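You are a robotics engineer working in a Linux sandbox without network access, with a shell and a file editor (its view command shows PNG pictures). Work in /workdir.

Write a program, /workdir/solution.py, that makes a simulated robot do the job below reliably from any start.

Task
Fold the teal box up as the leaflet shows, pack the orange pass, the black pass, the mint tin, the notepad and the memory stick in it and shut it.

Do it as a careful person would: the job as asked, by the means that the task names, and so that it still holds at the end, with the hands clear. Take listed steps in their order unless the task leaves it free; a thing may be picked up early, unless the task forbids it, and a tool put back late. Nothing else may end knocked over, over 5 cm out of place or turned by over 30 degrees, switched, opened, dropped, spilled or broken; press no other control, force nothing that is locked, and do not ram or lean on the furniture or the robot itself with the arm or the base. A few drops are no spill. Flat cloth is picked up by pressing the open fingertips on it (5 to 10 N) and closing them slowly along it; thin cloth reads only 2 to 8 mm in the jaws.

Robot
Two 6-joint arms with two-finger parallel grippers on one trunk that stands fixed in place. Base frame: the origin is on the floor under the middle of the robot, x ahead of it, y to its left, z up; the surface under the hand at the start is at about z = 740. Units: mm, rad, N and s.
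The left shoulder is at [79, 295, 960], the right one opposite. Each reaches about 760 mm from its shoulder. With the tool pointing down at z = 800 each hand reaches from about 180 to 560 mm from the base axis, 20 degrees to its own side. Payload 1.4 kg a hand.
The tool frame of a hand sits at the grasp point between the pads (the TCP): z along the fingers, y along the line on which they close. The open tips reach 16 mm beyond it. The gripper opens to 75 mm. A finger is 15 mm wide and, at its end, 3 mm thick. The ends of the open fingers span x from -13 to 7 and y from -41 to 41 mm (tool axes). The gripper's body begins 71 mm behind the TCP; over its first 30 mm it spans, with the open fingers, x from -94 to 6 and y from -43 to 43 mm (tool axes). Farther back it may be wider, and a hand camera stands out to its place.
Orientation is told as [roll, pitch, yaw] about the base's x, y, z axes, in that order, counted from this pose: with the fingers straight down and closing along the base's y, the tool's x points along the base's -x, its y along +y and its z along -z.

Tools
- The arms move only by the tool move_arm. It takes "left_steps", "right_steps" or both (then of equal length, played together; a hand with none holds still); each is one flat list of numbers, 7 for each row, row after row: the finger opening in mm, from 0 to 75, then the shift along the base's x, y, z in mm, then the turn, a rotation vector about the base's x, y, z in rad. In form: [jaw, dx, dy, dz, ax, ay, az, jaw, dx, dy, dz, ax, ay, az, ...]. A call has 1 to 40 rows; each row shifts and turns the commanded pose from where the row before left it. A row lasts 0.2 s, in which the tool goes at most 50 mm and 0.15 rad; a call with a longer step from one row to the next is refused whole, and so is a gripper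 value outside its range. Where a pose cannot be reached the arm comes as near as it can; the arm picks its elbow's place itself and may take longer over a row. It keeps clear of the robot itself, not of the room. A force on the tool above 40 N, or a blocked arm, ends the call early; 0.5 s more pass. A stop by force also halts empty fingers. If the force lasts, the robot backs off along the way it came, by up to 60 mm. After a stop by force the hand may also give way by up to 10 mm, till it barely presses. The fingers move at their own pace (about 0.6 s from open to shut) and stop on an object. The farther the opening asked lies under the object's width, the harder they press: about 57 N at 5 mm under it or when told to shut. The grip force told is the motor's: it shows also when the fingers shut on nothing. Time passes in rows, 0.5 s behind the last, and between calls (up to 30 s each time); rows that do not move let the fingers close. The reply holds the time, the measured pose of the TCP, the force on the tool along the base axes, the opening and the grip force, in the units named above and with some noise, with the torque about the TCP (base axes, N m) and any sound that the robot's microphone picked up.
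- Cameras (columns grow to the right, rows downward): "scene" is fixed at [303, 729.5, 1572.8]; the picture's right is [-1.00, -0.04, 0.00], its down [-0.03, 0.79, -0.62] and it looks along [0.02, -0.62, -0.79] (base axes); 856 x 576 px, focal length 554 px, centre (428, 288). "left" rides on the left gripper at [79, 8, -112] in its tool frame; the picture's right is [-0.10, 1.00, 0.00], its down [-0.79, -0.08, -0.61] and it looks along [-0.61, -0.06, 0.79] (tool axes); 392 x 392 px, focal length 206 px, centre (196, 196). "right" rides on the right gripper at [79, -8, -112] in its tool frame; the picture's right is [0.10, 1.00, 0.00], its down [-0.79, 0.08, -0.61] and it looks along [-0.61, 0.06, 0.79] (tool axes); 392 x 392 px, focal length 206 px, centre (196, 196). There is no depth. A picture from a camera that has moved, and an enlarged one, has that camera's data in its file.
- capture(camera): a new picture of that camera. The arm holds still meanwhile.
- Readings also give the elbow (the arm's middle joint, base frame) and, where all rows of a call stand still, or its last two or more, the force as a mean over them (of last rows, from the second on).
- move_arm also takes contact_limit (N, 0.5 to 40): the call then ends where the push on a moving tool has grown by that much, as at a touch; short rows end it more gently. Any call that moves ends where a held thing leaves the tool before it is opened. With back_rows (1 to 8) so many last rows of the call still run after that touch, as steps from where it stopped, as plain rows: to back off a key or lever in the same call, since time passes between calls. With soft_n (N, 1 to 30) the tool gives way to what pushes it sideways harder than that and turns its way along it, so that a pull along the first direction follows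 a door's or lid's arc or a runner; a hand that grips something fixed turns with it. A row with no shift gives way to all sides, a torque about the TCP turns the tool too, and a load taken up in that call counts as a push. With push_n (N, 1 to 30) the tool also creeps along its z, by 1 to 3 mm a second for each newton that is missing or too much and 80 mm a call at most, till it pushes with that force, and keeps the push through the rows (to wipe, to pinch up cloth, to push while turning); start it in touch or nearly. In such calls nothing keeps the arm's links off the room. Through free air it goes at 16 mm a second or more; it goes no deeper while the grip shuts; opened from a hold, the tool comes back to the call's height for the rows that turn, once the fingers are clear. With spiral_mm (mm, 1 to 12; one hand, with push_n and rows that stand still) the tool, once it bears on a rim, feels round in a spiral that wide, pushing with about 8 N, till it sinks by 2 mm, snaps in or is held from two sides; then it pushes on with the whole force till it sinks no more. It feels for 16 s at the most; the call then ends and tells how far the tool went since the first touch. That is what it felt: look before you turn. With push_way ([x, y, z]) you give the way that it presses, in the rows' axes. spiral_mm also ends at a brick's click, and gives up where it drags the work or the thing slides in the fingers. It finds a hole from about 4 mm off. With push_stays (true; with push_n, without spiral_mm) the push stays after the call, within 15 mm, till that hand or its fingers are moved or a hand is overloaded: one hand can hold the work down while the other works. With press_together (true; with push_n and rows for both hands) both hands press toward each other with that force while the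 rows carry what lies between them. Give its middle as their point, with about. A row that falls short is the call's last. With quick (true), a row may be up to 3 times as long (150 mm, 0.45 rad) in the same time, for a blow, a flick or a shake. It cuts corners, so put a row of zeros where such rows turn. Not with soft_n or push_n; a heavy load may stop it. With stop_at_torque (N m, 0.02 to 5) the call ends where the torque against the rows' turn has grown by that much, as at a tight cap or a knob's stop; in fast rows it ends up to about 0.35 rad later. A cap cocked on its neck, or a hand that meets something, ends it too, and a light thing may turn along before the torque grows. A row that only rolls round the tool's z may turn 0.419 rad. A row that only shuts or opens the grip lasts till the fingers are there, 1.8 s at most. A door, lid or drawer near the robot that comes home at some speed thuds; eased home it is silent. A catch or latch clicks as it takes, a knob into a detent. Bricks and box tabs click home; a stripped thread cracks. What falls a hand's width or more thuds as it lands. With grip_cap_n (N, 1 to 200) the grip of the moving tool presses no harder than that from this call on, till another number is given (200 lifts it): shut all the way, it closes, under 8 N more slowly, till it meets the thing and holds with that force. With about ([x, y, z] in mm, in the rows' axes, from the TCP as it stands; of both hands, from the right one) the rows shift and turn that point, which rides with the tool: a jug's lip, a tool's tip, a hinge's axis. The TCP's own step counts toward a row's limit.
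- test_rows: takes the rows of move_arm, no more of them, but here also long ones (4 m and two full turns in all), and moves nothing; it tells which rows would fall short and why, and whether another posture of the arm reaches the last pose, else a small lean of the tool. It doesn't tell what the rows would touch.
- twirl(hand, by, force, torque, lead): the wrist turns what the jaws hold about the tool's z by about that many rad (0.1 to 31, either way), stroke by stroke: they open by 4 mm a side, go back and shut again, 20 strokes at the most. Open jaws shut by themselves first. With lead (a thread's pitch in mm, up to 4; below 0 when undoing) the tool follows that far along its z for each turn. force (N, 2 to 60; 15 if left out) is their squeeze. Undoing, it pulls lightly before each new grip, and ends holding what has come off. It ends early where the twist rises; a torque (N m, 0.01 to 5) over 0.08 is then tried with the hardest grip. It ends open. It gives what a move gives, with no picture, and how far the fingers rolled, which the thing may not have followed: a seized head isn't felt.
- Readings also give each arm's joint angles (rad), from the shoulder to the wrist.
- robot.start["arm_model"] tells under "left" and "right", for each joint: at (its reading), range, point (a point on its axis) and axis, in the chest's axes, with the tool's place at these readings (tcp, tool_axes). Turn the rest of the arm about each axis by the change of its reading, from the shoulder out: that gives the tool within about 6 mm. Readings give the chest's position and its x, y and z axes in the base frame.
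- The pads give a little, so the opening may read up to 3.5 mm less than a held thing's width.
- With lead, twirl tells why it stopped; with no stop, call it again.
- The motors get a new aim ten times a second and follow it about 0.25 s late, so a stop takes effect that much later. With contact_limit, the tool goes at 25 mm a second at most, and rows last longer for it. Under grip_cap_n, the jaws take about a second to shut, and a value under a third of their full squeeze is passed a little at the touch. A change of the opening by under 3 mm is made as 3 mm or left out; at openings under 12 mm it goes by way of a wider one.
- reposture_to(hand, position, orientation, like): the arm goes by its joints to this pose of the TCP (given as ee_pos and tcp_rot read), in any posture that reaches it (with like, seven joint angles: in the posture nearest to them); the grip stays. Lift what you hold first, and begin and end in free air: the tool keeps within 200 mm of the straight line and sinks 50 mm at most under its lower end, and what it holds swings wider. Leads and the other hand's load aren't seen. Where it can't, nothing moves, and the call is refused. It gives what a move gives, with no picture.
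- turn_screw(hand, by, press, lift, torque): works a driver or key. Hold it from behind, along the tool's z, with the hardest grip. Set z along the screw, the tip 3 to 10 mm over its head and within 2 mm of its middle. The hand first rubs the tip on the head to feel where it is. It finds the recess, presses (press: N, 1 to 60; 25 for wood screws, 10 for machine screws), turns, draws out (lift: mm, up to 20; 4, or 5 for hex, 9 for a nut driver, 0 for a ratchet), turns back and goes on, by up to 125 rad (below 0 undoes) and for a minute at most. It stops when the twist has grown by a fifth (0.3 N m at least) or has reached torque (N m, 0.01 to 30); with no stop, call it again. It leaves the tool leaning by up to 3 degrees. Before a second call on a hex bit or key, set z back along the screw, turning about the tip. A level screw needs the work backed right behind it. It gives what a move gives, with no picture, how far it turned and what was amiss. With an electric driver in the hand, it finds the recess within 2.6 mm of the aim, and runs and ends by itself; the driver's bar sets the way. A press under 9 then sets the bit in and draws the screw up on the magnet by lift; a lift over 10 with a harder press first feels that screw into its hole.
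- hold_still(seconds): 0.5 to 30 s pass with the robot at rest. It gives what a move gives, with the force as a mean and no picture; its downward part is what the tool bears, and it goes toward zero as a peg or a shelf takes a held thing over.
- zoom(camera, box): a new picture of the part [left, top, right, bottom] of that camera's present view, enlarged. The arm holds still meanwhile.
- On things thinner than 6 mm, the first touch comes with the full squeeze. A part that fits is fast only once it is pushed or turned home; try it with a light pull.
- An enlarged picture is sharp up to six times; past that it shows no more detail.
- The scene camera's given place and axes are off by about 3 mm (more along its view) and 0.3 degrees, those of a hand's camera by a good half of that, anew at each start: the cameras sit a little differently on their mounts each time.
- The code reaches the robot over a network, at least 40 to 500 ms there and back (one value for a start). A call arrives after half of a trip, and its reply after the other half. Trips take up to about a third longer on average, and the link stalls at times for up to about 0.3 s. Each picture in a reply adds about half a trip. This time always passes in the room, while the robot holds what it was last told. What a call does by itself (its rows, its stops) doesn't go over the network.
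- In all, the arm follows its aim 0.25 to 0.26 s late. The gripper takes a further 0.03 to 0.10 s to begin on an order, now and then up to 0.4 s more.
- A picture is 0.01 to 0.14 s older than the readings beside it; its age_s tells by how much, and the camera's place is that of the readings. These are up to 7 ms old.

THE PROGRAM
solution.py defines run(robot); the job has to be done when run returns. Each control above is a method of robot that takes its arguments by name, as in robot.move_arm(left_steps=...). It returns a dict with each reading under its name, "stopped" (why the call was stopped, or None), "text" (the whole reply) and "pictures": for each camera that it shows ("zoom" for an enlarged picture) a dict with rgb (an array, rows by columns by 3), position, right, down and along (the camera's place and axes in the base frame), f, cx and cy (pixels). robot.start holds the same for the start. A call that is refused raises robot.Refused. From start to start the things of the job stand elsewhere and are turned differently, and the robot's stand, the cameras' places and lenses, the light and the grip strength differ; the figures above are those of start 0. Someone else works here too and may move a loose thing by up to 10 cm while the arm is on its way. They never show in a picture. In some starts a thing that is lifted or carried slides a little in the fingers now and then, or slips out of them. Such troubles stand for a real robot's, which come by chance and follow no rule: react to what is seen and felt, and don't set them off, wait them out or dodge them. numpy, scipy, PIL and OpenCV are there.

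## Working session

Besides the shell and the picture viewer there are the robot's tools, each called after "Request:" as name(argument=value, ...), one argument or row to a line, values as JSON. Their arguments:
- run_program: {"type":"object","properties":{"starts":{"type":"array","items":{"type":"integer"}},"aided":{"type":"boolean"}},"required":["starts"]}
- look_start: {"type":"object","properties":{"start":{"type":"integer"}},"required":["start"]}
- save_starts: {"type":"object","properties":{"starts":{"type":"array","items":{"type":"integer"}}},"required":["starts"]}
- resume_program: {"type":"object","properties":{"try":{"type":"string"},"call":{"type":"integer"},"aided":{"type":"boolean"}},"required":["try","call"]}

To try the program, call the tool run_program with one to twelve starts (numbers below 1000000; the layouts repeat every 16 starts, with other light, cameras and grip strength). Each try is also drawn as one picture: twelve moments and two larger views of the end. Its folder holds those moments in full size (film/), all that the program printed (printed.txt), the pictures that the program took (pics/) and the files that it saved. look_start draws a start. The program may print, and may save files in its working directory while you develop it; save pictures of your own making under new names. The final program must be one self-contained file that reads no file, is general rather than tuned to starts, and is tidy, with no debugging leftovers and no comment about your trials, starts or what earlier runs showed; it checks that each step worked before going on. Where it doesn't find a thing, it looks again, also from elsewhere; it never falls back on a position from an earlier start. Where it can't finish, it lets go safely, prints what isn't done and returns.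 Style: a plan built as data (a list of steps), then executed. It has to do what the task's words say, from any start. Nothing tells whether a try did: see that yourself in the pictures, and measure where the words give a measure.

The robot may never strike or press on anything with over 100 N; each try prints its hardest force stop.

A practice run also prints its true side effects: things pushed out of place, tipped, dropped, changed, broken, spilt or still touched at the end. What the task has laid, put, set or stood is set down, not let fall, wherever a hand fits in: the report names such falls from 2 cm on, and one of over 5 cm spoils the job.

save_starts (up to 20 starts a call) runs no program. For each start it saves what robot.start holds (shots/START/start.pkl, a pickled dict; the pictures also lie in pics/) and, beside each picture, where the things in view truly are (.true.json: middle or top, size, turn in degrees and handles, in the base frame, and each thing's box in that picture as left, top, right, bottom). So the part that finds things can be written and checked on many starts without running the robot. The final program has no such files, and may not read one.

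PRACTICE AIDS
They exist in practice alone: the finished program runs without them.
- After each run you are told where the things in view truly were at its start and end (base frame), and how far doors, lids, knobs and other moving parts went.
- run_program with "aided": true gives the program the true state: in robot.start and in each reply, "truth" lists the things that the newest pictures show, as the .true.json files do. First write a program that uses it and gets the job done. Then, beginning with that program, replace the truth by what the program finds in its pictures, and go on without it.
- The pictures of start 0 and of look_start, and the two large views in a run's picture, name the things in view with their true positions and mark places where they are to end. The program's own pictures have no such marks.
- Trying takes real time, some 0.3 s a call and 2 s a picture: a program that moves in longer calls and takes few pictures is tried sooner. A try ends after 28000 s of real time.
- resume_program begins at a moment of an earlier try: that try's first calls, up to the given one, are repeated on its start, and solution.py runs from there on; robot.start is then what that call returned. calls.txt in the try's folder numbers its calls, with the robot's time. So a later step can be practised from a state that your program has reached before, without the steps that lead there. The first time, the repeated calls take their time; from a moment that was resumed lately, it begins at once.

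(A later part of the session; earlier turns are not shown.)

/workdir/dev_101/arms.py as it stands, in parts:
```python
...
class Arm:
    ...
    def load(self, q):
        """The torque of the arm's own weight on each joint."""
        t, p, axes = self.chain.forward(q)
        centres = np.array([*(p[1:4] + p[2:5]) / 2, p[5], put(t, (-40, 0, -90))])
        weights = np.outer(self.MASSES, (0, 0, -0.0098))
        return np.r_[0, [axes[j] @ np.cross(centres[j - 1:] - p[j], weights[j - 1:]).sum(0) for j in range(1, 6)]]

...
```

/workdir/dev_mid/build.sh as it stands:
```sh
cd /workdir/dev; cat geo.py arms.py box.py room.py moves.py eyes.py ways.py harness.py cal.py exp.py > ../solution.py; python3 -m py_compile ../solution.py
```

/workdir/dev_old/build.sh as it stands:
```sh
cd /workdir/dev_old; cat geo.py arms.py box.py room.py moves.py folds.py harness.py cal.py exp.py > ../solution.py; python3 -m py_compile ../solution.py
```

View /workdir/runs/101_start82/film.png

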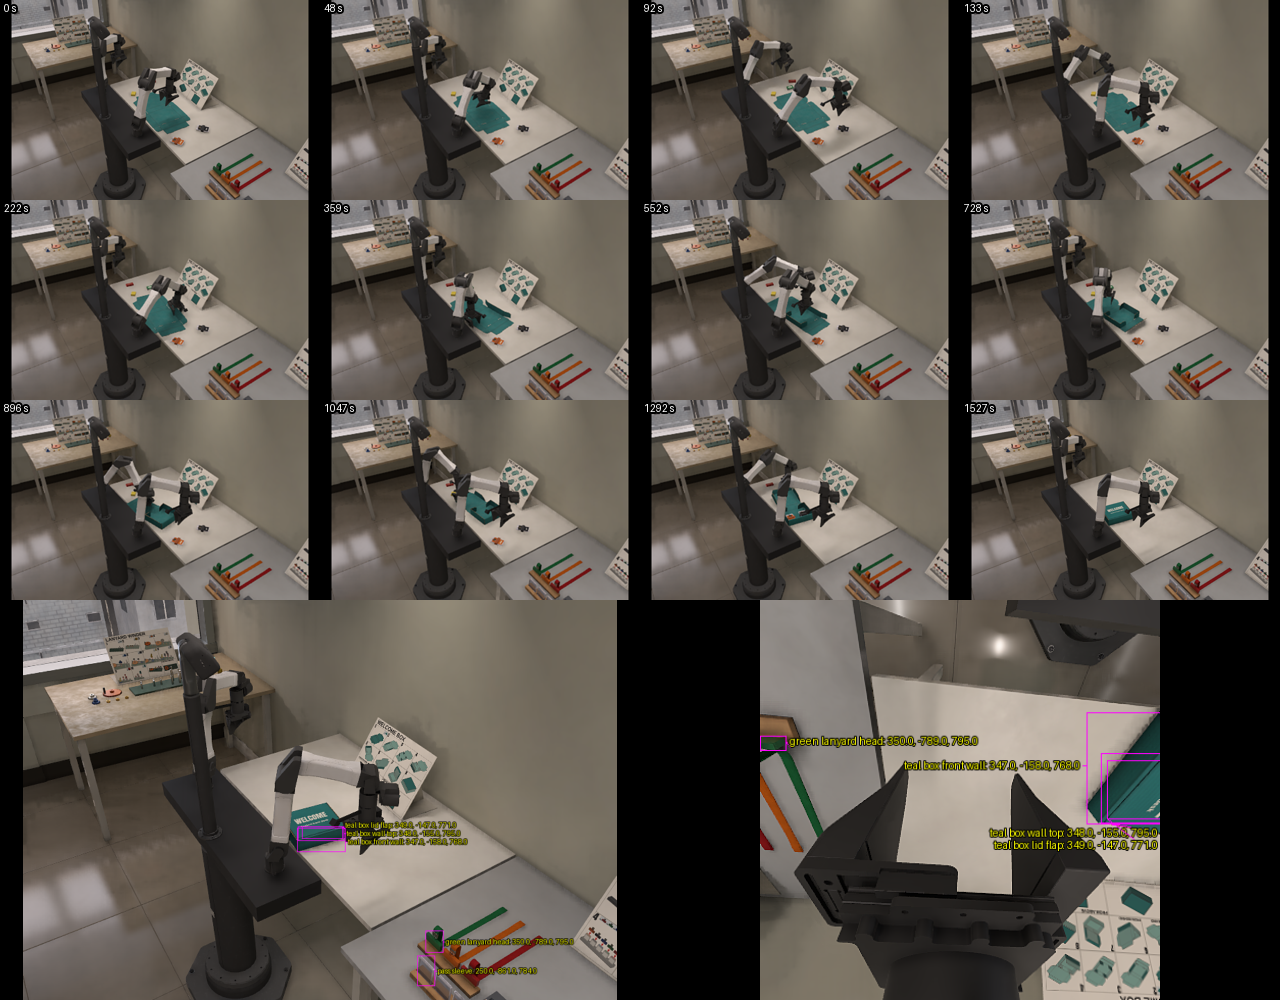

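```bash
cd /workdir; ls pics | head -30; ls runs | head -8; cat dev/build.sh
```

```text
002_start2
003_start9
004_start12
004_start2
004_start9
005_start2
005_start9
006_start9
cd /workdir/dev; cat geo.py arms.py box.py room.py moves.py eyes.py survey.py things.py look.py ways.py work.py harness.py exp.py > ../solution.py; python3 -m py_compile ../solution.py
```

```bash
cd /workdir; find . -iname "*leaf*" | head; ls runs/002_start2 runs/002_start2/pics runs/003_start9/pics runs/004_start9/pics 2>/dev/null | head -60; ls runs/101_start82 | head -80 | tr '\n' ' '; ls runs/101_start82/pics | wc -l
```

```text
runs/002_start2:
calls.txt
film.png
printed.txt
solution.py
calls.pkl calls.txt ck_0.pkl ck_1.pkl ck_10.pkl ck_11.pkl ck_12.pkl ck_13.pkl ck_14.pkl ck_15.pkl ck_16.pkl ck_17.pkl ck_18.pkl ck_19.pkl ck_2.pkl ck_20.pkl ck_21.pkl ck_22.pkl ck_23.pkl ck_24.pkl ck_25.pkl ck_26.pkl ck_27.pkl ck_28.pkl ck_29.pkl ck_3.pkl ck_30.pkl ck_31.pkl ck_32.pkl ck_33.pkl ck_34.pkl ck_35.pkl ck_36.pkl ck_4.pkl ck_5.pkl ck_6.pkl ck_7.pkl ck_8.pkl ck_9.pkl film film.png log.txt pics printed.txt solution.py views00.pkl views01.pkl views02.pkl views03.pkl views04.pkl 504
```

```bash
cd /workdir; df -h . | tail -1; python - <<'E'
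import json,glob
best=[]
for f in glob.glob('shots/*/pics/*.true.json'):
    d=json.load(open(f))
    things=d if isinstance(d,list) else d.get('things',d)
    for t in things:
        if 'welcome box leaflet' in t['name']:
            b=t.get('box') or t.get('box_px')
            best.append(((b[2]-b[0])*(b[3]-b[1]),f,b))
for b in sorted(best)[-6:]: print(b)
E
ls runs/101_start82/pics | head -60 | tr '\n' ' '
```

```text
/dev/vda        252G   21G   61G  25% /
000_left.json 000_left.png 000_right.json 000_right.png 000_scene.json 000_scene.png 003_scene.json 003_scene.png 004_zoom.json 004_zoom.png 006_left.json 006_left.png 009_left.json 009_left.png 011_left.json 011_left.png 013_left.json 013_left.png 016_left.json 016_left.png 018_left.json 018_left.png 021_left.json 021_left.png 023_left.json 023_left.png 026_left.json 026_left.png 028_left.json 028_left.png 032_right.json 032_right.png 035_right.json 035_right.png 037_right.json 037_right.png 040_right.json 040_right.png 042_right.json 042_right.png 045_right.json 045_right.png 047_right.json 047_right.png 050_right.json 050_right.png 052_right.json 052_right.png 055_right.json 055_right.png 057_scene.json 057_scene.png 058_scene.json 058_scene.png 059_left.json 059_left.png 060_right.json 060_right.png 063_left.json 063_left.png 
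```

```bash
cd /workdir; python - <<'E'
from PIL import Image
ims=[Image.open(f'runs/101_start82/pics/{n}.png').resize((784,784),Image.LANCZOS) for n in ('028_left','055_right')]
o=Image.new('RGB',(1568,784)); [o.paste(i,(784*k,0)) for k,i in enumerate(ims)]; o.save('/tmp/a.png')
E
```

```text
(no output)
```

View /tmp/a.png

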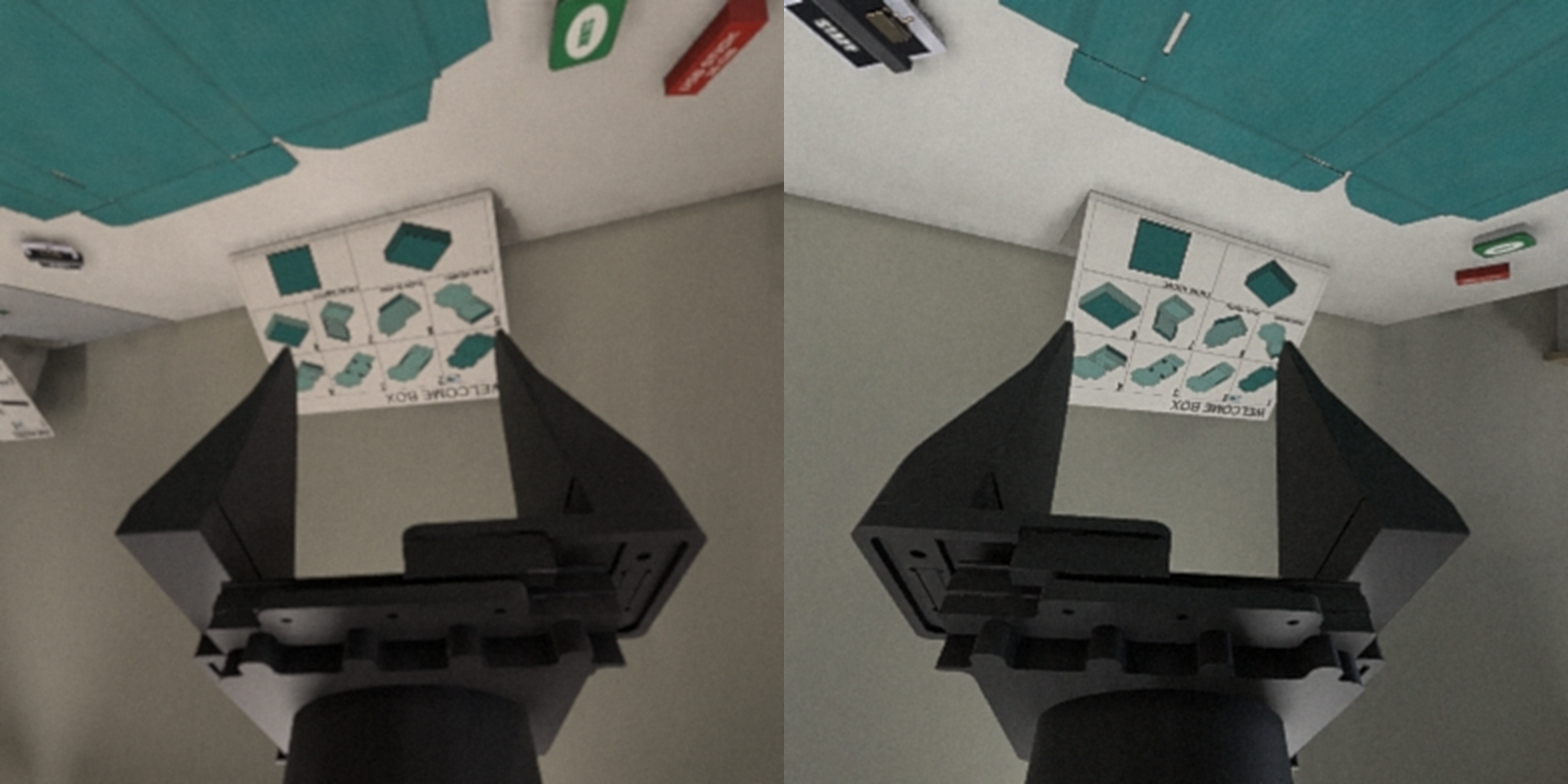

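```bash
cd /workdir/dev; cat geo.py room.py
```

```text
import contextlib
import copy
import itertools
import re
from dataclasses import dataclass
from typing import NamedTuple

import numpy as np
import cv2
from numpy.lib.stride_tricks import sliding_window_view
from scipy.optimize import least_squares
from scipy.spatial.distance import cdist
from scipy.spatial.transform import Rotation

HANDS = ("left", "right")
TABLE = 740.0
CARD = 3.0
DOWN = np.diag([-1.0, 1.0, -1.0])
TIP = np.array([0, 0, 16.0])
UP = np.array([0, 0, 1.0])
FREE = np.zeros(3)


# ---------------------------------------------------------------- geometry

def vec(*a):
    return np.array(a, float)


def unit(a):
    return np.asarray(a, float) / np.maximum(np.linalg.norm(a, axis=-1, keepdims=True), 1e-9)


def dot(a, b):
    return (a * b).sum(-1)


def grid(*values):
    return list(itertools.product(*values))


def score_of(option):
    return option[0]


def rot(v):
    return cv2.Rodrigues(np.asarray(v, float).reshape(3, 1))[0]


def rotvec(r):
    return Rotation.from_matrix(r).as_rotvec()


def pose(p=(0, 0, 0), r=None):
    t = np.eye(4)
    t[:3, 3] = p
    if r is not None:
        t[:3, :3] = r
    return t


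def inv(t):
    return pose(-t[:3, :3].T @ t[:3, 3], t[:3, :3].T)


def put(t, p):
    return np.asarray(p, float) @ t[:3, :3].T + t[:3, 3]


def turn(point, axis, angle):
    r = rot(np.asarray(axis, float) * angle)
    return pose(point - r @ np.asarray(point, float), r)


def flat_pose(x, y, yaw):
    return pose((x, y, TABLE), rot((0, 0, yaw)))


def yaw_of(t):
    return np.arctan2(t[1, 0], t[0, 0])


def wrap(a):
    return (a + np.pi) % (2 * np.pi) - np.pi


def gap(a, b):
    """The shift and the turn that lead from pose a to pose b."""
    return np.r_[b[:3, 3] - a[:3, 3], rotvec(b[:3, :3] @ a[:3, :3].T)]


def distance(a, b, radius=150):
    """How far apart two poses are, for a thing of some radius."""
    return np.linalg.norm(gap(a, b) * (1, 1, 1, radius, radius, radius))


def moved(t, d):
    return pose(t[:3, 3] + d[:3], rot(d[3:]) @ t[:3, :3])


def reading(reply, hand):
    r = Rotation.from_euler("xyz", reply[hand + "_tcp_rot"]).as_matrix()
    return pose(reply[hand + "_ee_pos"], r @ DOWN)


class Chain:
    """The six joints of one arm."""

    USED = [0, 1, 3, 4, 5, 6]

    def __init__(self, model):
        self.at = np.array(model["at"])[self.USED]
        self.range = np.array(model["range"])[self.USED]
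        self.points = np.array(model["point"])[self.USED] + (0, 0, 960)
        self.axes = np.array([unit(model["axis"][j]) for j in self.USED])
        u, _, vt = np.linalg.svd(np.array(model["tool_axes"]).T)
        self.tool = pose(np.array(model["tcp"]) + (0, 0, 960), u @ vt)
        self.twists = [(turn(p, a, np.pi / 2) - turn(p, a, -np.pi / 2)) / 2 for p, a in zip(self.points, self.axes)]

    def forward(self, q):
        """The tool's pose, and each joint's point and axis."""
        t, points, axes = np.eye(4), [], []
        for p, a, twist, d in zip(self.points, self.axes, self.twists, np.moveaxis(q - self.at, -1, 0)[..., None, None]):
            t = t + t @ (np.sin(d) * twist + (1 - np.cos(d)) * (twist @ twist))
            points.append(t[..., :3, :3] @ p + t[..., :3, 3])
            axes.append(t[..., :3, :3] @ a)
        return t @ self.tool, np.stack(points, -2), np.stack(axes, -2)

    def solve(self, goal, q):
        """The joint angles for a pose, found from q on, and the miss in mm."""
        q = np.array(q, float)
        for _ in range(40):
            t, points, axes = self.forward(q)
            miss = gap(t, goal) * (1, 1, 1, 200, 200, 200)
            if np.linalg.norm(miss) < 0.05:
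                break
            jac = np.c_[np.cross(axes, t[:3, 3] - points), 200 * axes].T
            step = np.linalg.solve(jac.T @ jac + 25 * np.eye(6), jac.T @ miss)
            q = np.clip(q + step / max(1, np.abs(step).max() / 0.4), *self.range.T)
        return q, np.linalg.norm(miss)


# ---------------------------------------------------------------- pictures

class View:
    """A picture with the pose and the lens of its camera."""

    def __init__(self, picture):
        rgb = np.asarray(picture["rgb"])[..., :3].astype(np.float32)
        some = rgb[::4, ::4].reshape(-1, 3) + 1
        white = np.average(some, 0, some.min(1) ** 3 * (some.min(1) > 0.6 * some.max(1)) * (some.max(1) < 250) + 1e-3)
        self.rgb = rgb * (180 / white).astype(np.float32)
        u, _, vt = np.linalg.svd(np.c_[picture["right"], picture["down"], picture["along"]])
        self.pose = pose(picture["position"], u @ vt)
        self.f = picture["f"]
        self.centre = vec(picture["cx"], picture["cy"]) - 0.5
        r, g, b = cv2.split(self.rgb)
        self.tint = (g + b) / 2 - r
        r, g, b = cv2.split(cv2.GaussianBlur(self.rgb, (0, 0), 0.8))
        self.teal = ((np.minimum(g, b) - r > 0.25 * g + 3) & (b > 0.8 * g) & (b < 1.35 * g)).astype(np.float32)
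        self.red, self.warmth = r, r / (g + b + 12)
        self.hidden = np.zeros(r.shape, np.float32)

    def project(self, points, camera=None):
        p = put(inv(self.pose if camera is None else camera), points)
        return self.centre + self.f * p[..., :2] / np.maximum(p[..., 2:], 1.0)

    def inside(self, px, margin=1):
        h, w = self.tint.shape
        return (px > margin).all(-1) & (px[..., 0] < w - 1 - margin) & (px[..., 1] < h - 1 - margin)


def sample(image, px):
    px = np.clip(px, -10, 3000).astype(np.float32)
    shape = px.shape[:-1]
    if not px.size:
        return np.zeros(shape + image.shape[2:])
    px = px.reshape(-1, shape[-1] if len(shape) > 1 else 1, 2)
    out = cv2.remap(image.astype(np.float32, copy=False), px[..., 0], px[..., 1], cv2.INTER_LINEAR)
    return out.reshape(shape + image.shape[2:])

# ---------------------------------------------------------------- keeping clear

SIZES = {"orange pass": (64, 94, 15), "black pass": (64, 94, 15), "mint tin": (61, 47, 19), "notepad": (51, 38, 18),
         "memory stick": (70, 30, 18), "leaflet": (6, 440, 320)}
FINGER_BALLS = np.array([(x, z, r) for z, r, xs in ((13, 2.5, (-3, 3)), (3, 3, (-11, -4, 3)), (-10, 5, (-23, -10, 2)),
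                         (-25, 8, (-36, -18, 0)), (-42, 11, (-55, -30, -4)), (-55, 14, (-88, -62, -35, -7))) for x in xs])
HAND_BALLS = np.array([(x, y, -74, 17) for x in (-81, -43, -5) for y in (-52, -18, 18, 52)]
                      + [(-44.5, 0, z, 32) for z in (-105, -140, -175)] + [(-85, 0, -100, 14)]
                      + [(x, 0, -125, 9) for x in (0, 25, 50)] + [(84, 0, -122, 24)])
FINGERS = 2 * len(FINGER_BALLS)
BALLS = np.array([(x, side * r, z) for side in (1, -1) for x, z, r in FINGER_BALLS] + list(HAND_BALLS[:, :3]))
OPENING = np.outer(np.sign(BALLS[:, 1]) * (np.arange(len(BALLS)) < FINGERS), (0, 0.5, 0))
RADII = np.r_[FINGER_BALLS[:, 2], FINGER_BALLS[:, 2], HAND_BALLS[:, 3], 46, 42, [36] * 5, 48]
AMPLE = np.where(RADII < 10, 6.0, 14.0)
OUTERMOST = FINGERS + np.array([0, 3, 8, 11, 12, 14, 19, 20, 21])
# The closed fingers' edges: x and half thickness at each z of the tool.
_Z = np.arange(16, -56, -2.0)
FINGER_EDGES = np.array([(x, side * np.interp(-z, (-16, 0, 15, 40, 55), (3, 6, 12, 22, 30)), z) for z in _Z for side in (-1, 1)
                         for x in (6.5, -np.interp(-z, (-16, 0, 20, 40, 55), (6, 18, 38, 60, 100)))])


def posture(arm, poses):
    """For true poses: the joint angles, how far they lie inside their ranges, and the elbow, wrist joint and wrist."""
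    r = poses[..., :3, :3]
    wrist = poses[..., :3, 3] - r @ vec(44.1, 0, 166.3)
    d = wrist - vec(60, 300 * arm.side, 960) - arm.errors[6:9]
    bearing = np.arctan2(d[..., 1], d[..., 0])
    out = np.stack([np.cos(bearing), np.sin(bearing), 0 * bearing], -1)
    across = (np.cross((0, 0, 1), out)[..., None, :] @ r)[..., 0, :]
    pitch = np.arctan2((out * r[..., 2]).sum(-1), r[..., 2, 2]) % (2 * np.pi)
    x, z = np.hypot(d[..., 0], d[..., 1]) - 20 - 74 * np.sin(pitch), d[..., 2] - 74 * np.cos(pitch)
    fold = (x ** 2 + z ** 2 - 264 ** 2 - 252.2 ** 2) / (2 * 264 * 252.2)
    bend = np.arccos(np.clip(fold, -1, 1))
    upper = np.arctan2(x, z) - np.arctan2(252.2 * np.sin(bend), 264 + 252.2 * np.cos(bend))
    q = np.stack([-arm.side * bearing, upper, bend + 0.24, pitch - upper - bend - 0.24,
                  np.pi / 2 + arm.side * np.arcsin(across[..., 2]), -arm.side * np.arctan2(across[..., 0], across[..., 1])], -1)
    low, high = arm.chain.range.T
    inside = np.minimum(q - arm.errors[:6] - low, high - q + arm.errors[:6]).min(-1)
    inside = np.minimum(inside, np.where(fold < 1, bend - 0.45, 0.55 - fold))
    along = lambda angle: out * np.sin(angle)[..., None] + vec(0, 0, 1) * np.cos(angle)[..., None]
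    joint = wrist - 74 * along(pitch)
    return q, inside, (joint - 252.2 * along(upper + bend), joint, wrist, along(pitch + np.pi / 2))


def hand_balls(poses, jaws):
    """The middles of balls that fill the hand."""
    local = BALLS + np.asarray(jaws, float)[..., None, None] * OPENING
    return poses[..., None, :3, 3] + local @ np.swapaxes(poses[..., :3, :3], -1, -2)


def balls(arm, poses, jaws):
    """The same for the hand and the forearm, and how far the joints lie inside their ranges."""
    _, inside, (elbow, joint, wrist, normal) = posture(arm, poses)
    links = [wrist - 45 * normal] + [joint + (elbow - joint) * k / 6 for k in range(7)]
    return np.concatenate([hand_balls(poses, jaws), np.stack(links, -2)], -2), inside


def ordered(arm, poses, pushes, jaws):
    """The balls where the controller takes the hand to be: it sees the command, which lies beyond a pushing hand."""
    q = posture(arm, poses)[0] - arm.errors[:6]
    return balls(arm, arm.chain.forward(q + arm.effort(q, pushes) / Arm.STIFFNESS)[0], jaws)


def apart(a, b, some=slice(None)):
    """For each pose of one hand's balls and each of the other's, the least gap between them."""
    radii = RADII[some]
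    gaps = cdist(a[..., some, :].reshape(-1, 3), b[..., some, :].reshape(-1, 3))
    gaps = gaps.reshape(len(gaps) // len(radii), len(radii), -1, len(radii))
    return ((gaps - radii[:, None, None]).min(1) - radii).min(-1)


def off_stand(centres):
    """The gaps between a hand's balls and the robot's stand."""
    x, z = np.maximum(centres[..., 0] - 140, 0), np.maximum(centres[..., 2] - 880, 0)
    return np.sqrt(x * x + z * z) - 18 - RADII[:centres.shape[-2]]


def off_block(points, frame, size):
    """The distances of points from a block that stands on a frame."""
    beyond = np.maximum(np.abs(put(inv(frame), points) - (0, 0, size[2] / 2)) - np.divide(size, 2), 0)
    return np.sqrt(dot(beyond, beyond))


def blocks(name):
    """The sizes of blocks that make up a thing."""
    return [(58, 94, 11.5), (68, 21, 17)] if "pass" in name else [SIZES[name]]


def footprint(name, frame):
    """Points all over a thing's underside."""
    return put(frame, np.array(grid(*[np.linspace(-0.5, 0.5, int(size / 25) + 2) for size in SIZES[name][:2]], [0])) * SIZES[name])


def box_room(centres, box, touched=()):
    """The room that the box leaves a hand: 1 is ample, below 0 they touch. Touched names what its fingers are meant to meet."""
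    count = centres.shape[-2]
    gaps = box.distances(centres) - RADII[:count, None]
    gaps[..., :len(BALLS) if "palm" in touched else FINGERS, [name in touched for name in NAMES]] = np.inf
    return (gaps.min(-1) / AMPLE[:count]).min(-1)


class Room:
    """The box, the other things, those laid in it, and the least x and the span of y at which there is sure to be table."""

    def __init__(self, box):
        self.box = box
        self.edge, self.span = 0.0, (0.0, 0.0)
        self.things, self.laid = {}, set()

    def safe(self, frame):
        """How far the box's weight bears behind the table's edge."""
        return min(frame[0, 3], put(frame, (0, 100, 0))[0]) - self.edge

    def in_the_way(self, boxes, margin=14):
        """The loose things that the box would come near in any of these states."""
        return [name for name, frame in self.things.items() if name != "leaflet" and frame[2, 3] == TABLE
                and min(box.distances(footprint(name, frame)).min() for box in boxes) < margin]

    def score(self, centres, inside, touched=()):
        """The room that all but the box leaves a hand."""
        x, y, z = np.moveaxis(centres, -1, 0)
        shoulder = np.sqrt((x - 60) ** 2 + (np.abs(y) - 300) ** 2 + np.maximum(np.abs(z - 950) - 50, 0) ** 2) - 55
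        gaps = np.where(RADII < 6 * bool(touched), 99, z - TABLE)
        for name in self.things.keys() - set(touched):
            near = x > 480 if name == "leaflet" else z < TABLE + 65
            gaps[near] = np.minimum(gaps[near], off_block(centres[near], self.things[name], SIZES[name]))
        room = np.minimum(np.minimum(off_stand(centres) / 25, (shoulder - RADII) / 45), (gaps - RADII) / AMPLE)
        return np.minimum(room.min(-1), inside / 0.3)
```

```bash
cd /workdir/dev; cat eyes.py survey.py things.py
```

```text
# ---------------------------------------------------------------- seeing the box in any state

def edge_marks(spacing=6.0):
    """Points on the panels' edges: the panel, the point and the outward normal in its axes, and whether the edge is cut."""
    flat, marks = Box(np.eye(4)), []
    for k, (name, (parent, _, _, outline)) in enumerate(PANELS.items()):
        children = [j for j, panel in enumerate(PANELS.values()) if panel[0] == name]
        corners = np.c_[outline, np.zeros(len(outline))]
        for a, b in zip(corners, np.roll(corners, -1, 0)):
            length, out = np.linalg.norm(b - a), np.cross(UP, unit(b - a))
            for p in a + np.outer(np.linspace(4, length - 4, int(length / spacing)), unit(b - a)):
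                shared = (flat.distances(put(flat.poses[name], p))[children] < 0.1).any()
                on_tab = name == "inner wall" and p[0] > 50 and 38 < abs(p[1]) < 79
                if length > 8 and not shared and not on_tab:
                    marks.append((k, p, out, parent is None or p[0] > 0.01))
    return [np.array(column) for column in zip(*marks)]


def lineage(name):
    return [name] + lineage(PANELS[name][0]) if name else []


MARK_PANEL, MARK_POINT, MARK_OUT, MARK_CUT = edge_marks()
CARRIES = np.array([[crease in lineage(name) for crease in NAMES[1:]] for name in NAMES])


def placed_marks(box):
    """The edge marks and their outward normals in the room."""
    r = box.stack[MARK_PANEL, :3, :3]
    return np.einsum("njk,nk->nj", r, MARK_POINT) + box.stack[MARK_PANEL, :3, 3], np.einsum("njk,nk->nj", r, MARK_OUT)


def silhouette(box, view, camera, scale=1, some=True):
    mask = np.zeros(view.teal[::scale, ::scale].shape, np.uint8)
    corners = put(inv(camera), box.corners())
    px = (view.project(corners, np.eye(4)) * 16 / scale).astype(np.int32)
    for polygon in px[(corners[..., 2].min(1) > 5) & some]:
        cv2.fillConvexPoly(mask, cv2.convexHull(polygon), 1, shift=4)
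    return mask


def in_sight(box, points, own, eye):
    """Whether the eye sees each point past all panels but its own."""
    local = box.local(np.r_[points, [eye]])
    start, way = local[:-1], local[-1] - local[:-1]
    t = -start[..., 2] / np.where(np.abs(way[..., 2]) < 1e-6, 1e-6, way[..., 2])
    hit = start[..., :2] + t[..., None] * way[..., :2]
    blocked = (t > 0) & (t < 1) & ((hit > BOUNDS[:, 0, :2]) & (hit < BOUNDS[:, 1, :2])).all(-1)
    blocked[np.arange(len(points)), own] = False
    return ~blocked.any(1)


class Edges:
    """The box's edge marks as one camera sees them."""

    def __init__(self, box, view, camera):
        self.box, self.view, self.camera = box, view, camera
        self.points, self.out = placed_marks(box)
        self.normal = box.stack[MARK_PANEL, :3, 2]
        self.ray = unit(camera[:3, 3] - self.points)
        self.px = view.project(self.points, camera)
        self.seen = view.inside(self.px, 5) & (sample(view.hidden, self.px) < 0.1)
        rims = np.flatnonzero(self.seen & MARK_CUT & (self.points[:, 2] > TABLE + 9) & (dot(self.out, self.ray) > 0.45))
        self.rims = rims[in_sight(box, self.points[rims], MARK_PANEL[rims], camera[:3, 3])]

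    def match(self, reach):
        """Finds the outline and the brown rims near where they should be: marks, points, pixels, normals, marks looked for."""
        view, along = self.view, np.cross(self.normal, self.out)
        tangent = view.project(self.points + along, self.camera) - self.px
        n = unit(tangent[:, ::-1] * (1, -1))
        across = unit(np.cross(along, self.ray))
        size = dot(view.project(self.points + across, self.camera) - self.px, n)
        mask = silhouette(self.box, view, self.camera)
        behind, before = (sample(mask, self.px + side * n * (3 + 2 * np.abs(size))[:, None]) for side in (-1, 1))
        side = np.where(behind > before, 1, -1)
        n, across = n * side[:, None], across * (side * np.sign(size))[:, None]
        outline = np.flatnonzero(self.seen & (np.abs(behind - before) > 0.9) & (~MARK_CUT | (dot(across, self.out) > 0.1))
                                 & (sample(mask, self.px + n * (1.5 + 1.2 * np.abs(size))[:, None]) < 0.5))
        rims = self.rims[(behind * before)[self.rims] > 0.9]
        face = np.where(MARK_CUT[:, None], self.normal * np.sign(dot(self.normal, self.ray))[:, None], across)
        reach = round(max(2.5, reach * np.median(np.r_[np.abs(size[outline]), 1])))
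        i, ends = teal_ends(view, self.px[outline] + n[outline] * np.abs(size[outline, None]), n[outline], reach)
        j, lines = brown_lines(view, self.px[rims], n[rims], tangent[rims], reach)
        marks = np.r_[outline[i], rims[j]]
        points = np.r_[(self.points + face * CARD / 2)[outline[i]], self.points[rims[j]]]
        return marks, points, np.r_[ends, lines], n[marks], np.r_[outline, rims]


def teal_ends(view, px, n, reach):
    """Where the teal gives way to something lighter along each normal: which were found, and their pixels."""
    steps = np.arange(-reach - 4, reach + 4.01, 0.5)
    lines = px[:, None] + steps[:, None] * n[:, None]
    tint, teal, warmth, shown = (sliding_window_view(values, 17, 1) for values in (
        sample(view.tint, lines), sample(view.teal, lines) > 0.5, sample(view.warmth, lines), view.inside(lines) & (sample(view.hidden, lines) < 0.5)))
    ends = teal[..., 3:9].all(-1) & ~teal[..., 9:].any(-1) & shown.all(-1) & (warmth[..., 12:].mean(-1) > 0.36)
    found = np.flatnonzero(ends.any(1))
    k = np.where(ends, np.abs(steps[8:-8]), np.inf)[found].argmin(1)
    high, low = tint[found, k, 1:5].mean(1, keepdims=True), tint[found, k, 14:].mean(1, keepdims=True).clip(0)
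    share = np.clip((tint[found, k, 3:14] - low) / np.maximum(high - low, 1), 0, 1).sum(1)
    return found, px[found] + n[found] * (steps[k + 3] - 0.25 + 0.5 * share)[:, None]


def brown_lines(view, px, n, tangent, reach):
    """Where a brown line on teal crosses each normal: which were found, and their pixels."""
    steps = np.arange(-reach - 3, reach + 3.01, 0.5)
    lines = px[:, None] + steps[:, None] * n[:, None]
    ridge = sliding_window_view(np.mean([sample(view.ridge, lines + mm * tangent[:, None]) for mm in (-3, -1, 1, 3)], 0), 13, 1)
    k = (ridge[..., 3:10].mean(-1) * (1 - 0.3 * np.abs(steps[6:-6]) / reach)).argmax(1)
    ridge = ridge[np.arange(len(k)), k]
    found = np.flatnonzero((ridge[:, 4:9].max(1) > 0.08) & (k > 0) & (k < len(steps) - 13))
    middle = (ridge[found] ** 2 @ np.arange(13) / 2) / (ridge[found] ** 2).sum(1)
    return found, px[found] + n[found] * (steps[k[found]] + middle)[:, None]


def prepare(view, arms, box):
    """Marks in a picture where the arms may be, and what speaks for and against the box."""
    for centres in arms:
        local = put(inv(view.pose), centres)
        for part in PARTS:
            part = [k for k in part if local[k, 2] > 20]
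            if part:
                cloud = local[part, None] + (RADII[part] + 4 + local[part, 2] / 80)[:, None, None] * SPIKES
                cv2.fillConvexPoly(view.hidden, cv2.convexHull(view.project(cloud.reshape(-1, 3), np.eye(4)).astype(np.int32)), 1)
    kernel = cv2.getStructuringElement(cv2.MORPH_ELLIPSE, (11, 11))
    solid = cv2.morphologyEx(view.teal, cv2.MORPH_CLOSE, kernel)
    view.ridge = cv2.morphologyEx(view.warmth, cv2.MORPH_TOPHAT, kernel) * solid
    for slot in put(box.frame, SLOTS) if box.angles["front wall"] < 75 else ():
        if in_sight(box, slot, 0, view.pose[:3, 3]).any() and put(inv(view.pose), slot)[:, 2].min() > 20:
            cv2.fillConvexPoly(view.ridge, cv2.convexHull(view.project(slot).astype(np.int32)), 0)
    view.near_ridge = cv2.GaussianBlur(cv2.dilate(np.clip(view.ridge / 0.12 - 0.4, 0, 1), np.ones((5, 5))), (0, 0), 2)
    view.vote = (solid - (1 - solid) * (1 - view.hidden) * np.clip(view.red / 50 - 0.4, 0, 1))[::2, ::2].copy()


SLOTS = [grid((side * 35, side * 82), (-91, -79), [CARD]) for side in (-1, 1)]
SPIKES = unit(np.array([p for p in grid(*[(-1, 0, 1)] * 3) if any(p)], float))
_F = len(FINGER_BALLS)
PARTS = [range(_F), range(_F, FINGERS), range(FINGERS, FINGERS + 12), range(FINGERS + 12, FINGERS + 16), range(FINGERS + 16, FINGERS + 20),
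         range(FINGERS + 20, FINGERS + 22), range(FINGERS + 21, FINGERS + 28)]


def likeness(box, views):
    """How well a state of the box explains the pictures (about mm2 of card)."""
    total = 0.0
    for view in views:
        edges = Edges(box, view, view.pose)
        total += (view.vote * silhouette(box, view, view.pose, 2)).sum() * view.grain
        total += 40 * (sample(view.near_ridge, edges.px[edges.rims]) - 0.3).sum()
    return total


def varied(box, change):
    """The box with its place, its yaw and its angles changed (mm and degrees)."""
    frame = flat_pose(*(box.frame[:2, 3] + change[:2]), yaw_of(box.frame) + np.radians(change[2]))
    return Box(frame, {name: box.angles[name] + d for name, d in zip(NAMES[1:], change[3:])})


def search(box, views, ranges):
    """The state near a given one that looks most like the pictures, trying some angles over their whole ranges."""
    for view in views:
        view.grain = (2 * np.linalg.norm(view.pose[:3, 3] - box.frame[:3, 3]) / view.f) ** 2
    best = (likeness(box, views), box)
    better = lambda states: max([best] + [(likeness(state, views), state) for state in states], key=score_of)
    for step in (10, 4, 2):
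        for _ in range(20):
            last, best = best, better(varied(best[1], side * step * way) for way in np.eye(3, 17) * [[1], [1], [0.3]] for side in (-1, 1))
            if best is last:
                break
        for names, (low, high) in ranges.items():
            names = np.atleast_1d(names)
            best = better(best[1].folded(dict.fromkeys(names, angle / len(names))) for angle in np.arange(low, high + 1, 3 + step / 2))
    return best[1]


def correction(view, errors):
    return pose(errors[:3]) @ turn(view.pivot, errors[3:], 1)


def fit(start, expected, spread, views):
    """Fits the box, and small errors of the cameras, to the edges. Returns the box, its covariance, the cameras' corrections, and the marks sought and found."""
    loose = np.concatenate([spread, *[view.spread for view in views]])
    x = np.zeros(len(loose))
    x[:17] = np.r_[start.frame[:2, 3] - expected.frame[:2, 3], np.degrees(wrap(yaw_of(start.frame) - yaw_of(expected.frame))),
                   [start.angles[name] - expected.angles[name] for name in NAMES[1:]]]
    for reach in (12, 8, 5, 4, 3):
        box = varied(expected, x[:17])
        creases = np.array([box.creases[name] for name in NAMES[1:]])
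        rows, offs, found, sought = [], [], [], []
        for k, view in enumerate(views):
            own = slice(17 + 6 * k, 23 + 6 * k)
            camera = correction(view, x[own]) @ view.pose
            marks, points, px, n, wanted = Edges(box, view, camera).match(reach)
            local = put(inv(camera), points)
            pull = np.c_[n, -dot(n, local[:, :2]) / local[:, 2]] * view.f / local[:, 2:] @ camera[:3, :3].T
            row = np.zeros((len(marks), len(x)))
            row[:, :3] = np.c_[pull[:, :2], np.radians(np.cross(points - box.frame[:3, 3], pull)[:, 2])]
            row[:, 3:17] = np.radians(dot(np.cross(points[:, None] - creases[:, :3, 3], creases[:, :3, 1]), pull[:, None])) * CARRIES[MARK_PANEL[marks]]
            row[:, own] = -np.c_[pull, np.cross(points - view.pivot, pull)]
            noise = np.hypot(0.5, 0.5 * view.f / local[:, 2])
            rows.append(row / noise[:, None])
            offs.append(dot(px - view.project(points, camera), n) / noise)
            found.append(marks)
            sought.append(wanted)
        rows, offs, found, sought = map(np.concatenate, (rows, offs, found, sought))
        step = np.zeros(len(x))
        for _ in range(4):
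            weights = 0.25 / (1 + ((offs - rows @ step) / (reach - 1)) ** 2) ** 2
            covariance = np.linalg.inv(rows.T * weights @ rows + np.diag(loose ** -2.0))
            step = covariance @ (rows.T @ (weights * offs) - x / loose ** 2)
        x += step
    good = np.abs(offs - rows @ step) < 2
    count = lambda marks: np.bincount(MARK_PANEL[marks], minlength=len(NAMES))
    corrections = [correction(view, errors) for view, errors in zip(views, x[17:].reshape(-1, 6))]
    return varied(expected, x[:17]), covariance[:17, :17], corrections, count(sought), count(found[good])


# ---------------------------------------------------------------- finding the blank and the leaflet, and the robot's own errors

def locate(view, box, spread):
    """Fits the flat blank to one picture whose camera may be off by a spread. Returns the box and the camera's correction."""
    view.pivot, view.spread = view.pose[:3, 3].copy(), np.repeat(spread, 3)
    box, _, (correction,), _, _ = fit(box, box, np.r_[(0.01, 0.01, 0.01) if spread[0] > 1 else (15, 15, 4), [0.01] * 14], [view])
    return box, correction


def find_blank(view):
    """The flat blank in a picture of the whole table, and the share of it that was seen."""
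    cell = 5.0
    x, y = np.meshgrid(np.arange(-150, 1150, cell), np.arange(-900, 900, cell))
    px = view.project(np.dstack([x, y, np.full_like(x, TABLE + CARD)]))
    teal = sample(view.teal, px) * view.inside(px)
    best = (-np.inf, None)
    for yaw in np.radians(np.arange(0, 360, 3)):
        shape = np.zeros((171, 171), np.uint8)
        for corners in Box(flat_pose(0, 0, yaw)).corners()[..., :2] / cell + 85:
            cv2.fillConvexPoly(shape, cv2.convexHull((16 * corners).astype(np.int32)), 1, shift=4)
        pattern = 2.5 * shape - 1.5 * cv2.dilate(shape, np.ones((9, 9), np.uint8))
        _, score, _, (i, j) = cv2.minMaxLoc(cv2.matchTemplate(teal, pattern.astype(np.float32), cv2.TM_CCORR))
        best = max(best, (score / shape.sum(), (x[0, i + 85], y[j + 85, 0], yaw)), key=score_of)
    return locate(view, Box(flat_pose(*best[1])), (0.01, 1e-5))[0], best[0]


def outline_of(box):
    """Points on the flat blank's outline, and their outward normals."""
    points, out = placed_marks(box)
    free = box.distances(points + 7 * out).min(1) > 5
    return points[free], out[free]


def match_outline(view, box):
    """The blank's edges in a picture whose camera may be some degrees off: points, pixels and normals."""
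    points, out = outline_of(box)
    inner, outer = view.project(points - 7 * out), view.project(points + 7 * out)
    shifts = np.array(grid(*[range(-36, 37, 3)] * 2))[:, None]
    best = (-1, None)
    for roll in np.radians(np.arange(-6, 7, 2)):
        a, b = [(px - view.centre) @ rot((0, 0, roll))[:2, :2].T + view.centre + shifts for px in (inner, outer)]
        hits = (sample(view.teal, a) * (1 - sample(view.teal, b)) * view.inside(a) * view.inside(b)).sum(1)
        k = hits.argmax()
        best = max(best, (hits[k], vec(shifts[k, 0, 1] / view.f, -shifts[k, 0, 0] / view.f, -roll)), key=score_of)
    view.pose = view.pose @ pose(r=rot(best[1]))
    camera = locate(view, box, (10, 0.04))[1] @ view.pose
    _, points, px, n, sought = Edges(box, view, camera).match(3)
    good = np.abs(dot(view.project(points, camera) - px, n)) < 1.2
    return (points[good], px[good], n[good]) if good.sum() > max(25, 0.5 * len(sought)) else None


def fit_arm(arm, shots):
    """Sets the arm's errors to those that best explain its camera's pictures. Returns each picture's misfit (px)."""
    def offsets(x):
        errors = Arm.USUAL + x[:-1] * Arm.SPREAD
        return [dot(view.project(points[::2], arm.camera(view.stance, view.mount, errors)) - px[::2], n[::2]) + 0.4 * (x[-1] - 1)
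                for view, (points, px, n) in shots]

    def misfit(x):
        return np.r_[np.concatenate([off / np.sqrt(1.5 ** 2 + np.mean(off ** 2)) for off in offsets(x)]), x]

    x = least_squares(lambda x: np.r_[np.concatenate(offsets(x)) / 10, x], np.zeros(len(Arm.USUAL) + 1), max_nfev=6).x
    x = least_squares(misfit, x, max_nfev=15).x
    arm.errors = Arm.USUAL + x[:-1] * Arm.SPREAD
    arm.goal = moved(arm.now(), gap(arm.read, arm.told))
    arm.bias = x[-1]  # DEV
    return np.array([np.sqrt(np.mean(off ** 2)) for off in offsets(x)])


def looking(arm, target, r, away):
    """The tool's pose from which its camera has a point well clear of the fingers in its picture."""
    return at(target, r, vec(79, 8 * arm.side, -112) + away * vec(-0.3, 0, 0.95))


def survey_poses(arm, room, count=9):
    """Varied poses from which the hand's camera sees much of the blank's outline."""
    box, options = room.box, []
    marks = outline_of(box)[0][::4]
    for yaw, lean, toward, u, v, away in np.random.default_rng(1).uniform((-75, 0, 0, -100, -150, 210), (75, 30, 360, 100, 250, 330), (900, 6)):
        goal = looking(arm, put(box.frame, (u, v, 0)), tool(yaw - 45 * arm.side, lean, toward), away)
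        x, y, z = (put(inv(goal), marks) - (79, 0, -112)).T
        seen = (np.abs(y) < 0.8 * z) & (x < 0.08 * z) & (x > -0.65 * z)
        if goal[2, 3] > 830 and 220 < goal[0, 3] < box.frame[0, 3] + 50 and arm.side * goal[1, 3] > -170 and seen.mean() > 0.3:
            options += [goal] * bool(room.score(*balls(arm, goal, 75)) > 0.9)
    chosen = [max(options, key=lambda p: p[2, 3] - 300 * p[2, 2])]
    while len(chosen) < count:
        chosen.append(max(options[:80], key=lambda p: min(distance(p, c, 250) for c in chosen)))
    tour = [chosen.pop(0)]
    while chosen:
        tour.append(chosen.pop(int(np.argmin([distance(tour[-1], p, 250) for p in chosen]))))
    return tour


# ---------------------------------------------------------------- finding the loose things and the leaflet

# Each thing's hue (None for black), and the blocks of it that have this colour: lowest and highest corner.
_PASS = [((-26, -42, 11), (26, 35, 12)), ((-33.5, -10.5, 3), (33.5, 10.5, 16))]
LOOKS = {"orange pass": ((11, 36), _PASS), "black pass": (None, _PASS), "mint tin": ((100, 165), [((-30, -23, 12), (30, 23, 19))]),
         "notepad": ((42, 75), [((-25.5, -19, 0), (25.5, 19, 18))]), "memory stick": ((-20, 10), [((-35, -15, 0), (35, 15, 18))])}


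def coloured(view, name):
    """The outlines of the patches in a picture that have a thing's colour."""
    hue, saturation, value = cv2.split(cv2.cvtColor(cv2.GaussianBlur(view.rgb, (0, 0), 0.7), cv2.COLOR_RGB2HSV))
    if LOOKS[name][0]:
        low, high = LOOKS[name][0]
        masks = [((hue - low) % 360 < high - low) & (saturation > (0.27 if name == "mint tin" else 0.42)) & (value > 22)]
    else:
        around = np.minimum(cv2.morphologyEx(value, cv2.MORPH_CLOSE, np.ones((81, 81))), 205)
        masks = [(value < share * around) & (view.tint < 0.2 * value + 6) for share in (0.3, 0.42, 0.56)]
    outlines = lambda mask: cv2.findContours(mask.astype(np.uint8), cv2.RETR_EXTERNAL, cv2.CHAIN_APPROX_NONE)[0]
    for mask in masks:
        for outline in outlines(mask & (view.hidden < 0.5)):
            size = np.sqrt(cv2.contourArea(outline))
            if size > 5:
                brush = cv2.getStructuringElement(cv2.MORPH_ELLIPSE, (7, 7)) if size > 40 else np.ones((3, 3))
                yield from outlines(cv2.morphologyEx(cv2.fillPoly(np.zeros(mask.shape, np.uint8), [outline], 1), cv2.MORPH_OPEN, brush))


def on_level(view, px, z):
    ray = view.pose[:3, :3] @ np.r_[(px - view.centre) / view.f, 1]
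    return view.pose[:3, 3] + ray * (z - view.pose[2, 3]) / min(ray[2], -0.01)


def ground(box, point):
    """The height on which a thing lies at a place."""
    return TABLE + CARD * (box.distances(vec(*point[:2], TABLE + 1))[0] < 1)


def candidates(view, name, box):
    """For each patch of a thing's colour, how well the thing's shape fits it (0 to 1) and its frame there."""
    blocks = np.array([grid(*zip(*block)) for block in LOOKS[name][1]], float)
    raised = box.corners()[..., 2].max(1) > TABLE + 25
    shown = np.pad((view.hidden < 0.5) & (silhouette(box, view, view.pose, some=raised) == 0), 30)
    for outline in coloured(view, name):
        middle = on_level(view, outline.mean((0, 1)), TABLE + 13)
        area = cv2.contourArea(outline) * (put(inv(view.pose), middle)[2] / view.f) ** 2
        if not (len(outline) > 20 and 0.25 < area / np.prod(SIZES[name][:2]) < 2.5 and 165 < middle[0] < 900 and -660 < middle[1] < 760):
            continue
        corner, z = outline.min((0, 1)) - 30, ground(box, middle)
        patch = cv2.fillPoly(np.zeros(np.ptp(outline, axis=(0, 1))[::-1] + 60, np.uint8), [outline - corner], 1)
        counted = shown[corner[1] + 30:, corner[0] + 30:][:len(patch), :patch.shape[1]] | patch

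        def overlap(place):
            frame, shape = pose((*place[:2], z), rot((0, 0, np.radians(place[2])))), np.zeros_like(patch)
            for px in view.project(put(frame, blocks)) - corner:
                cv2.fillConvexPoly(shape, cv2.convexHull((16 * px).astype(np.int32)), 1, shift=4)
            both, either, either_shown = map(np.count_nonzero, (shape & patch, shape | patch, (shape | patch) & counted))
            return both / (0.3 * either + 0.7 * either_shown), frame, place

        fits = [overlap(vec(*middle[:2], yaw)) for yaw in range(0, 360, 20)]
        for step, count in ((6, 12), (4, 8), (3, 6), (3, 4), (2, 4), (2, 4), (2, 3), (1, 3), (1, 2), (1, 2), (1, 2), (0.5, 2), (0.5, 1)):
            fits = [max([f] + [overlap(f[2] + step * way) for way in np.r_[np.eye(3), -np.eye(3)]], key=score_of) for f in fits]
            fits = sorted(fits, key=score_of)[-count:]
        yield fits[0][:2]


def find_leaflet(views, box):
    """The leaflet's frame: that of the leaning plane on which its teal drawings lie alike in several pictures."""
    drawings = [view.teal * (1 - view.hidden) * (1 - cv2.dilate(silhouette(box, view, view.pose), np.ones((9, 9)))) for view in views]
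    spots = np.array(grid([0], range(-520, 521, 8), range(15, 260, 8)), float)
    best = (0, None)
    for x, yaw in grid(np.arange(box.frame[0, 3] + 100, 900, 6), np.radians(range(-24, 25, 3))):
        frame = flat_pose(x, 0, yaw) @ pose(r=rot((0, np.radians(27), 0)))
        votes = sum(sample(teal, view.project(put(frame, spots))) for teal, view in zip(drawings, views)) > 1.5
        best = max(best, (votes.sum(), frame, votes), key=score_of)
    return best[1] @ pose((0, np.percentile(spots[best[2], 1], (1, 99)).mean(), 0)) if best[0] > 60 else None
```

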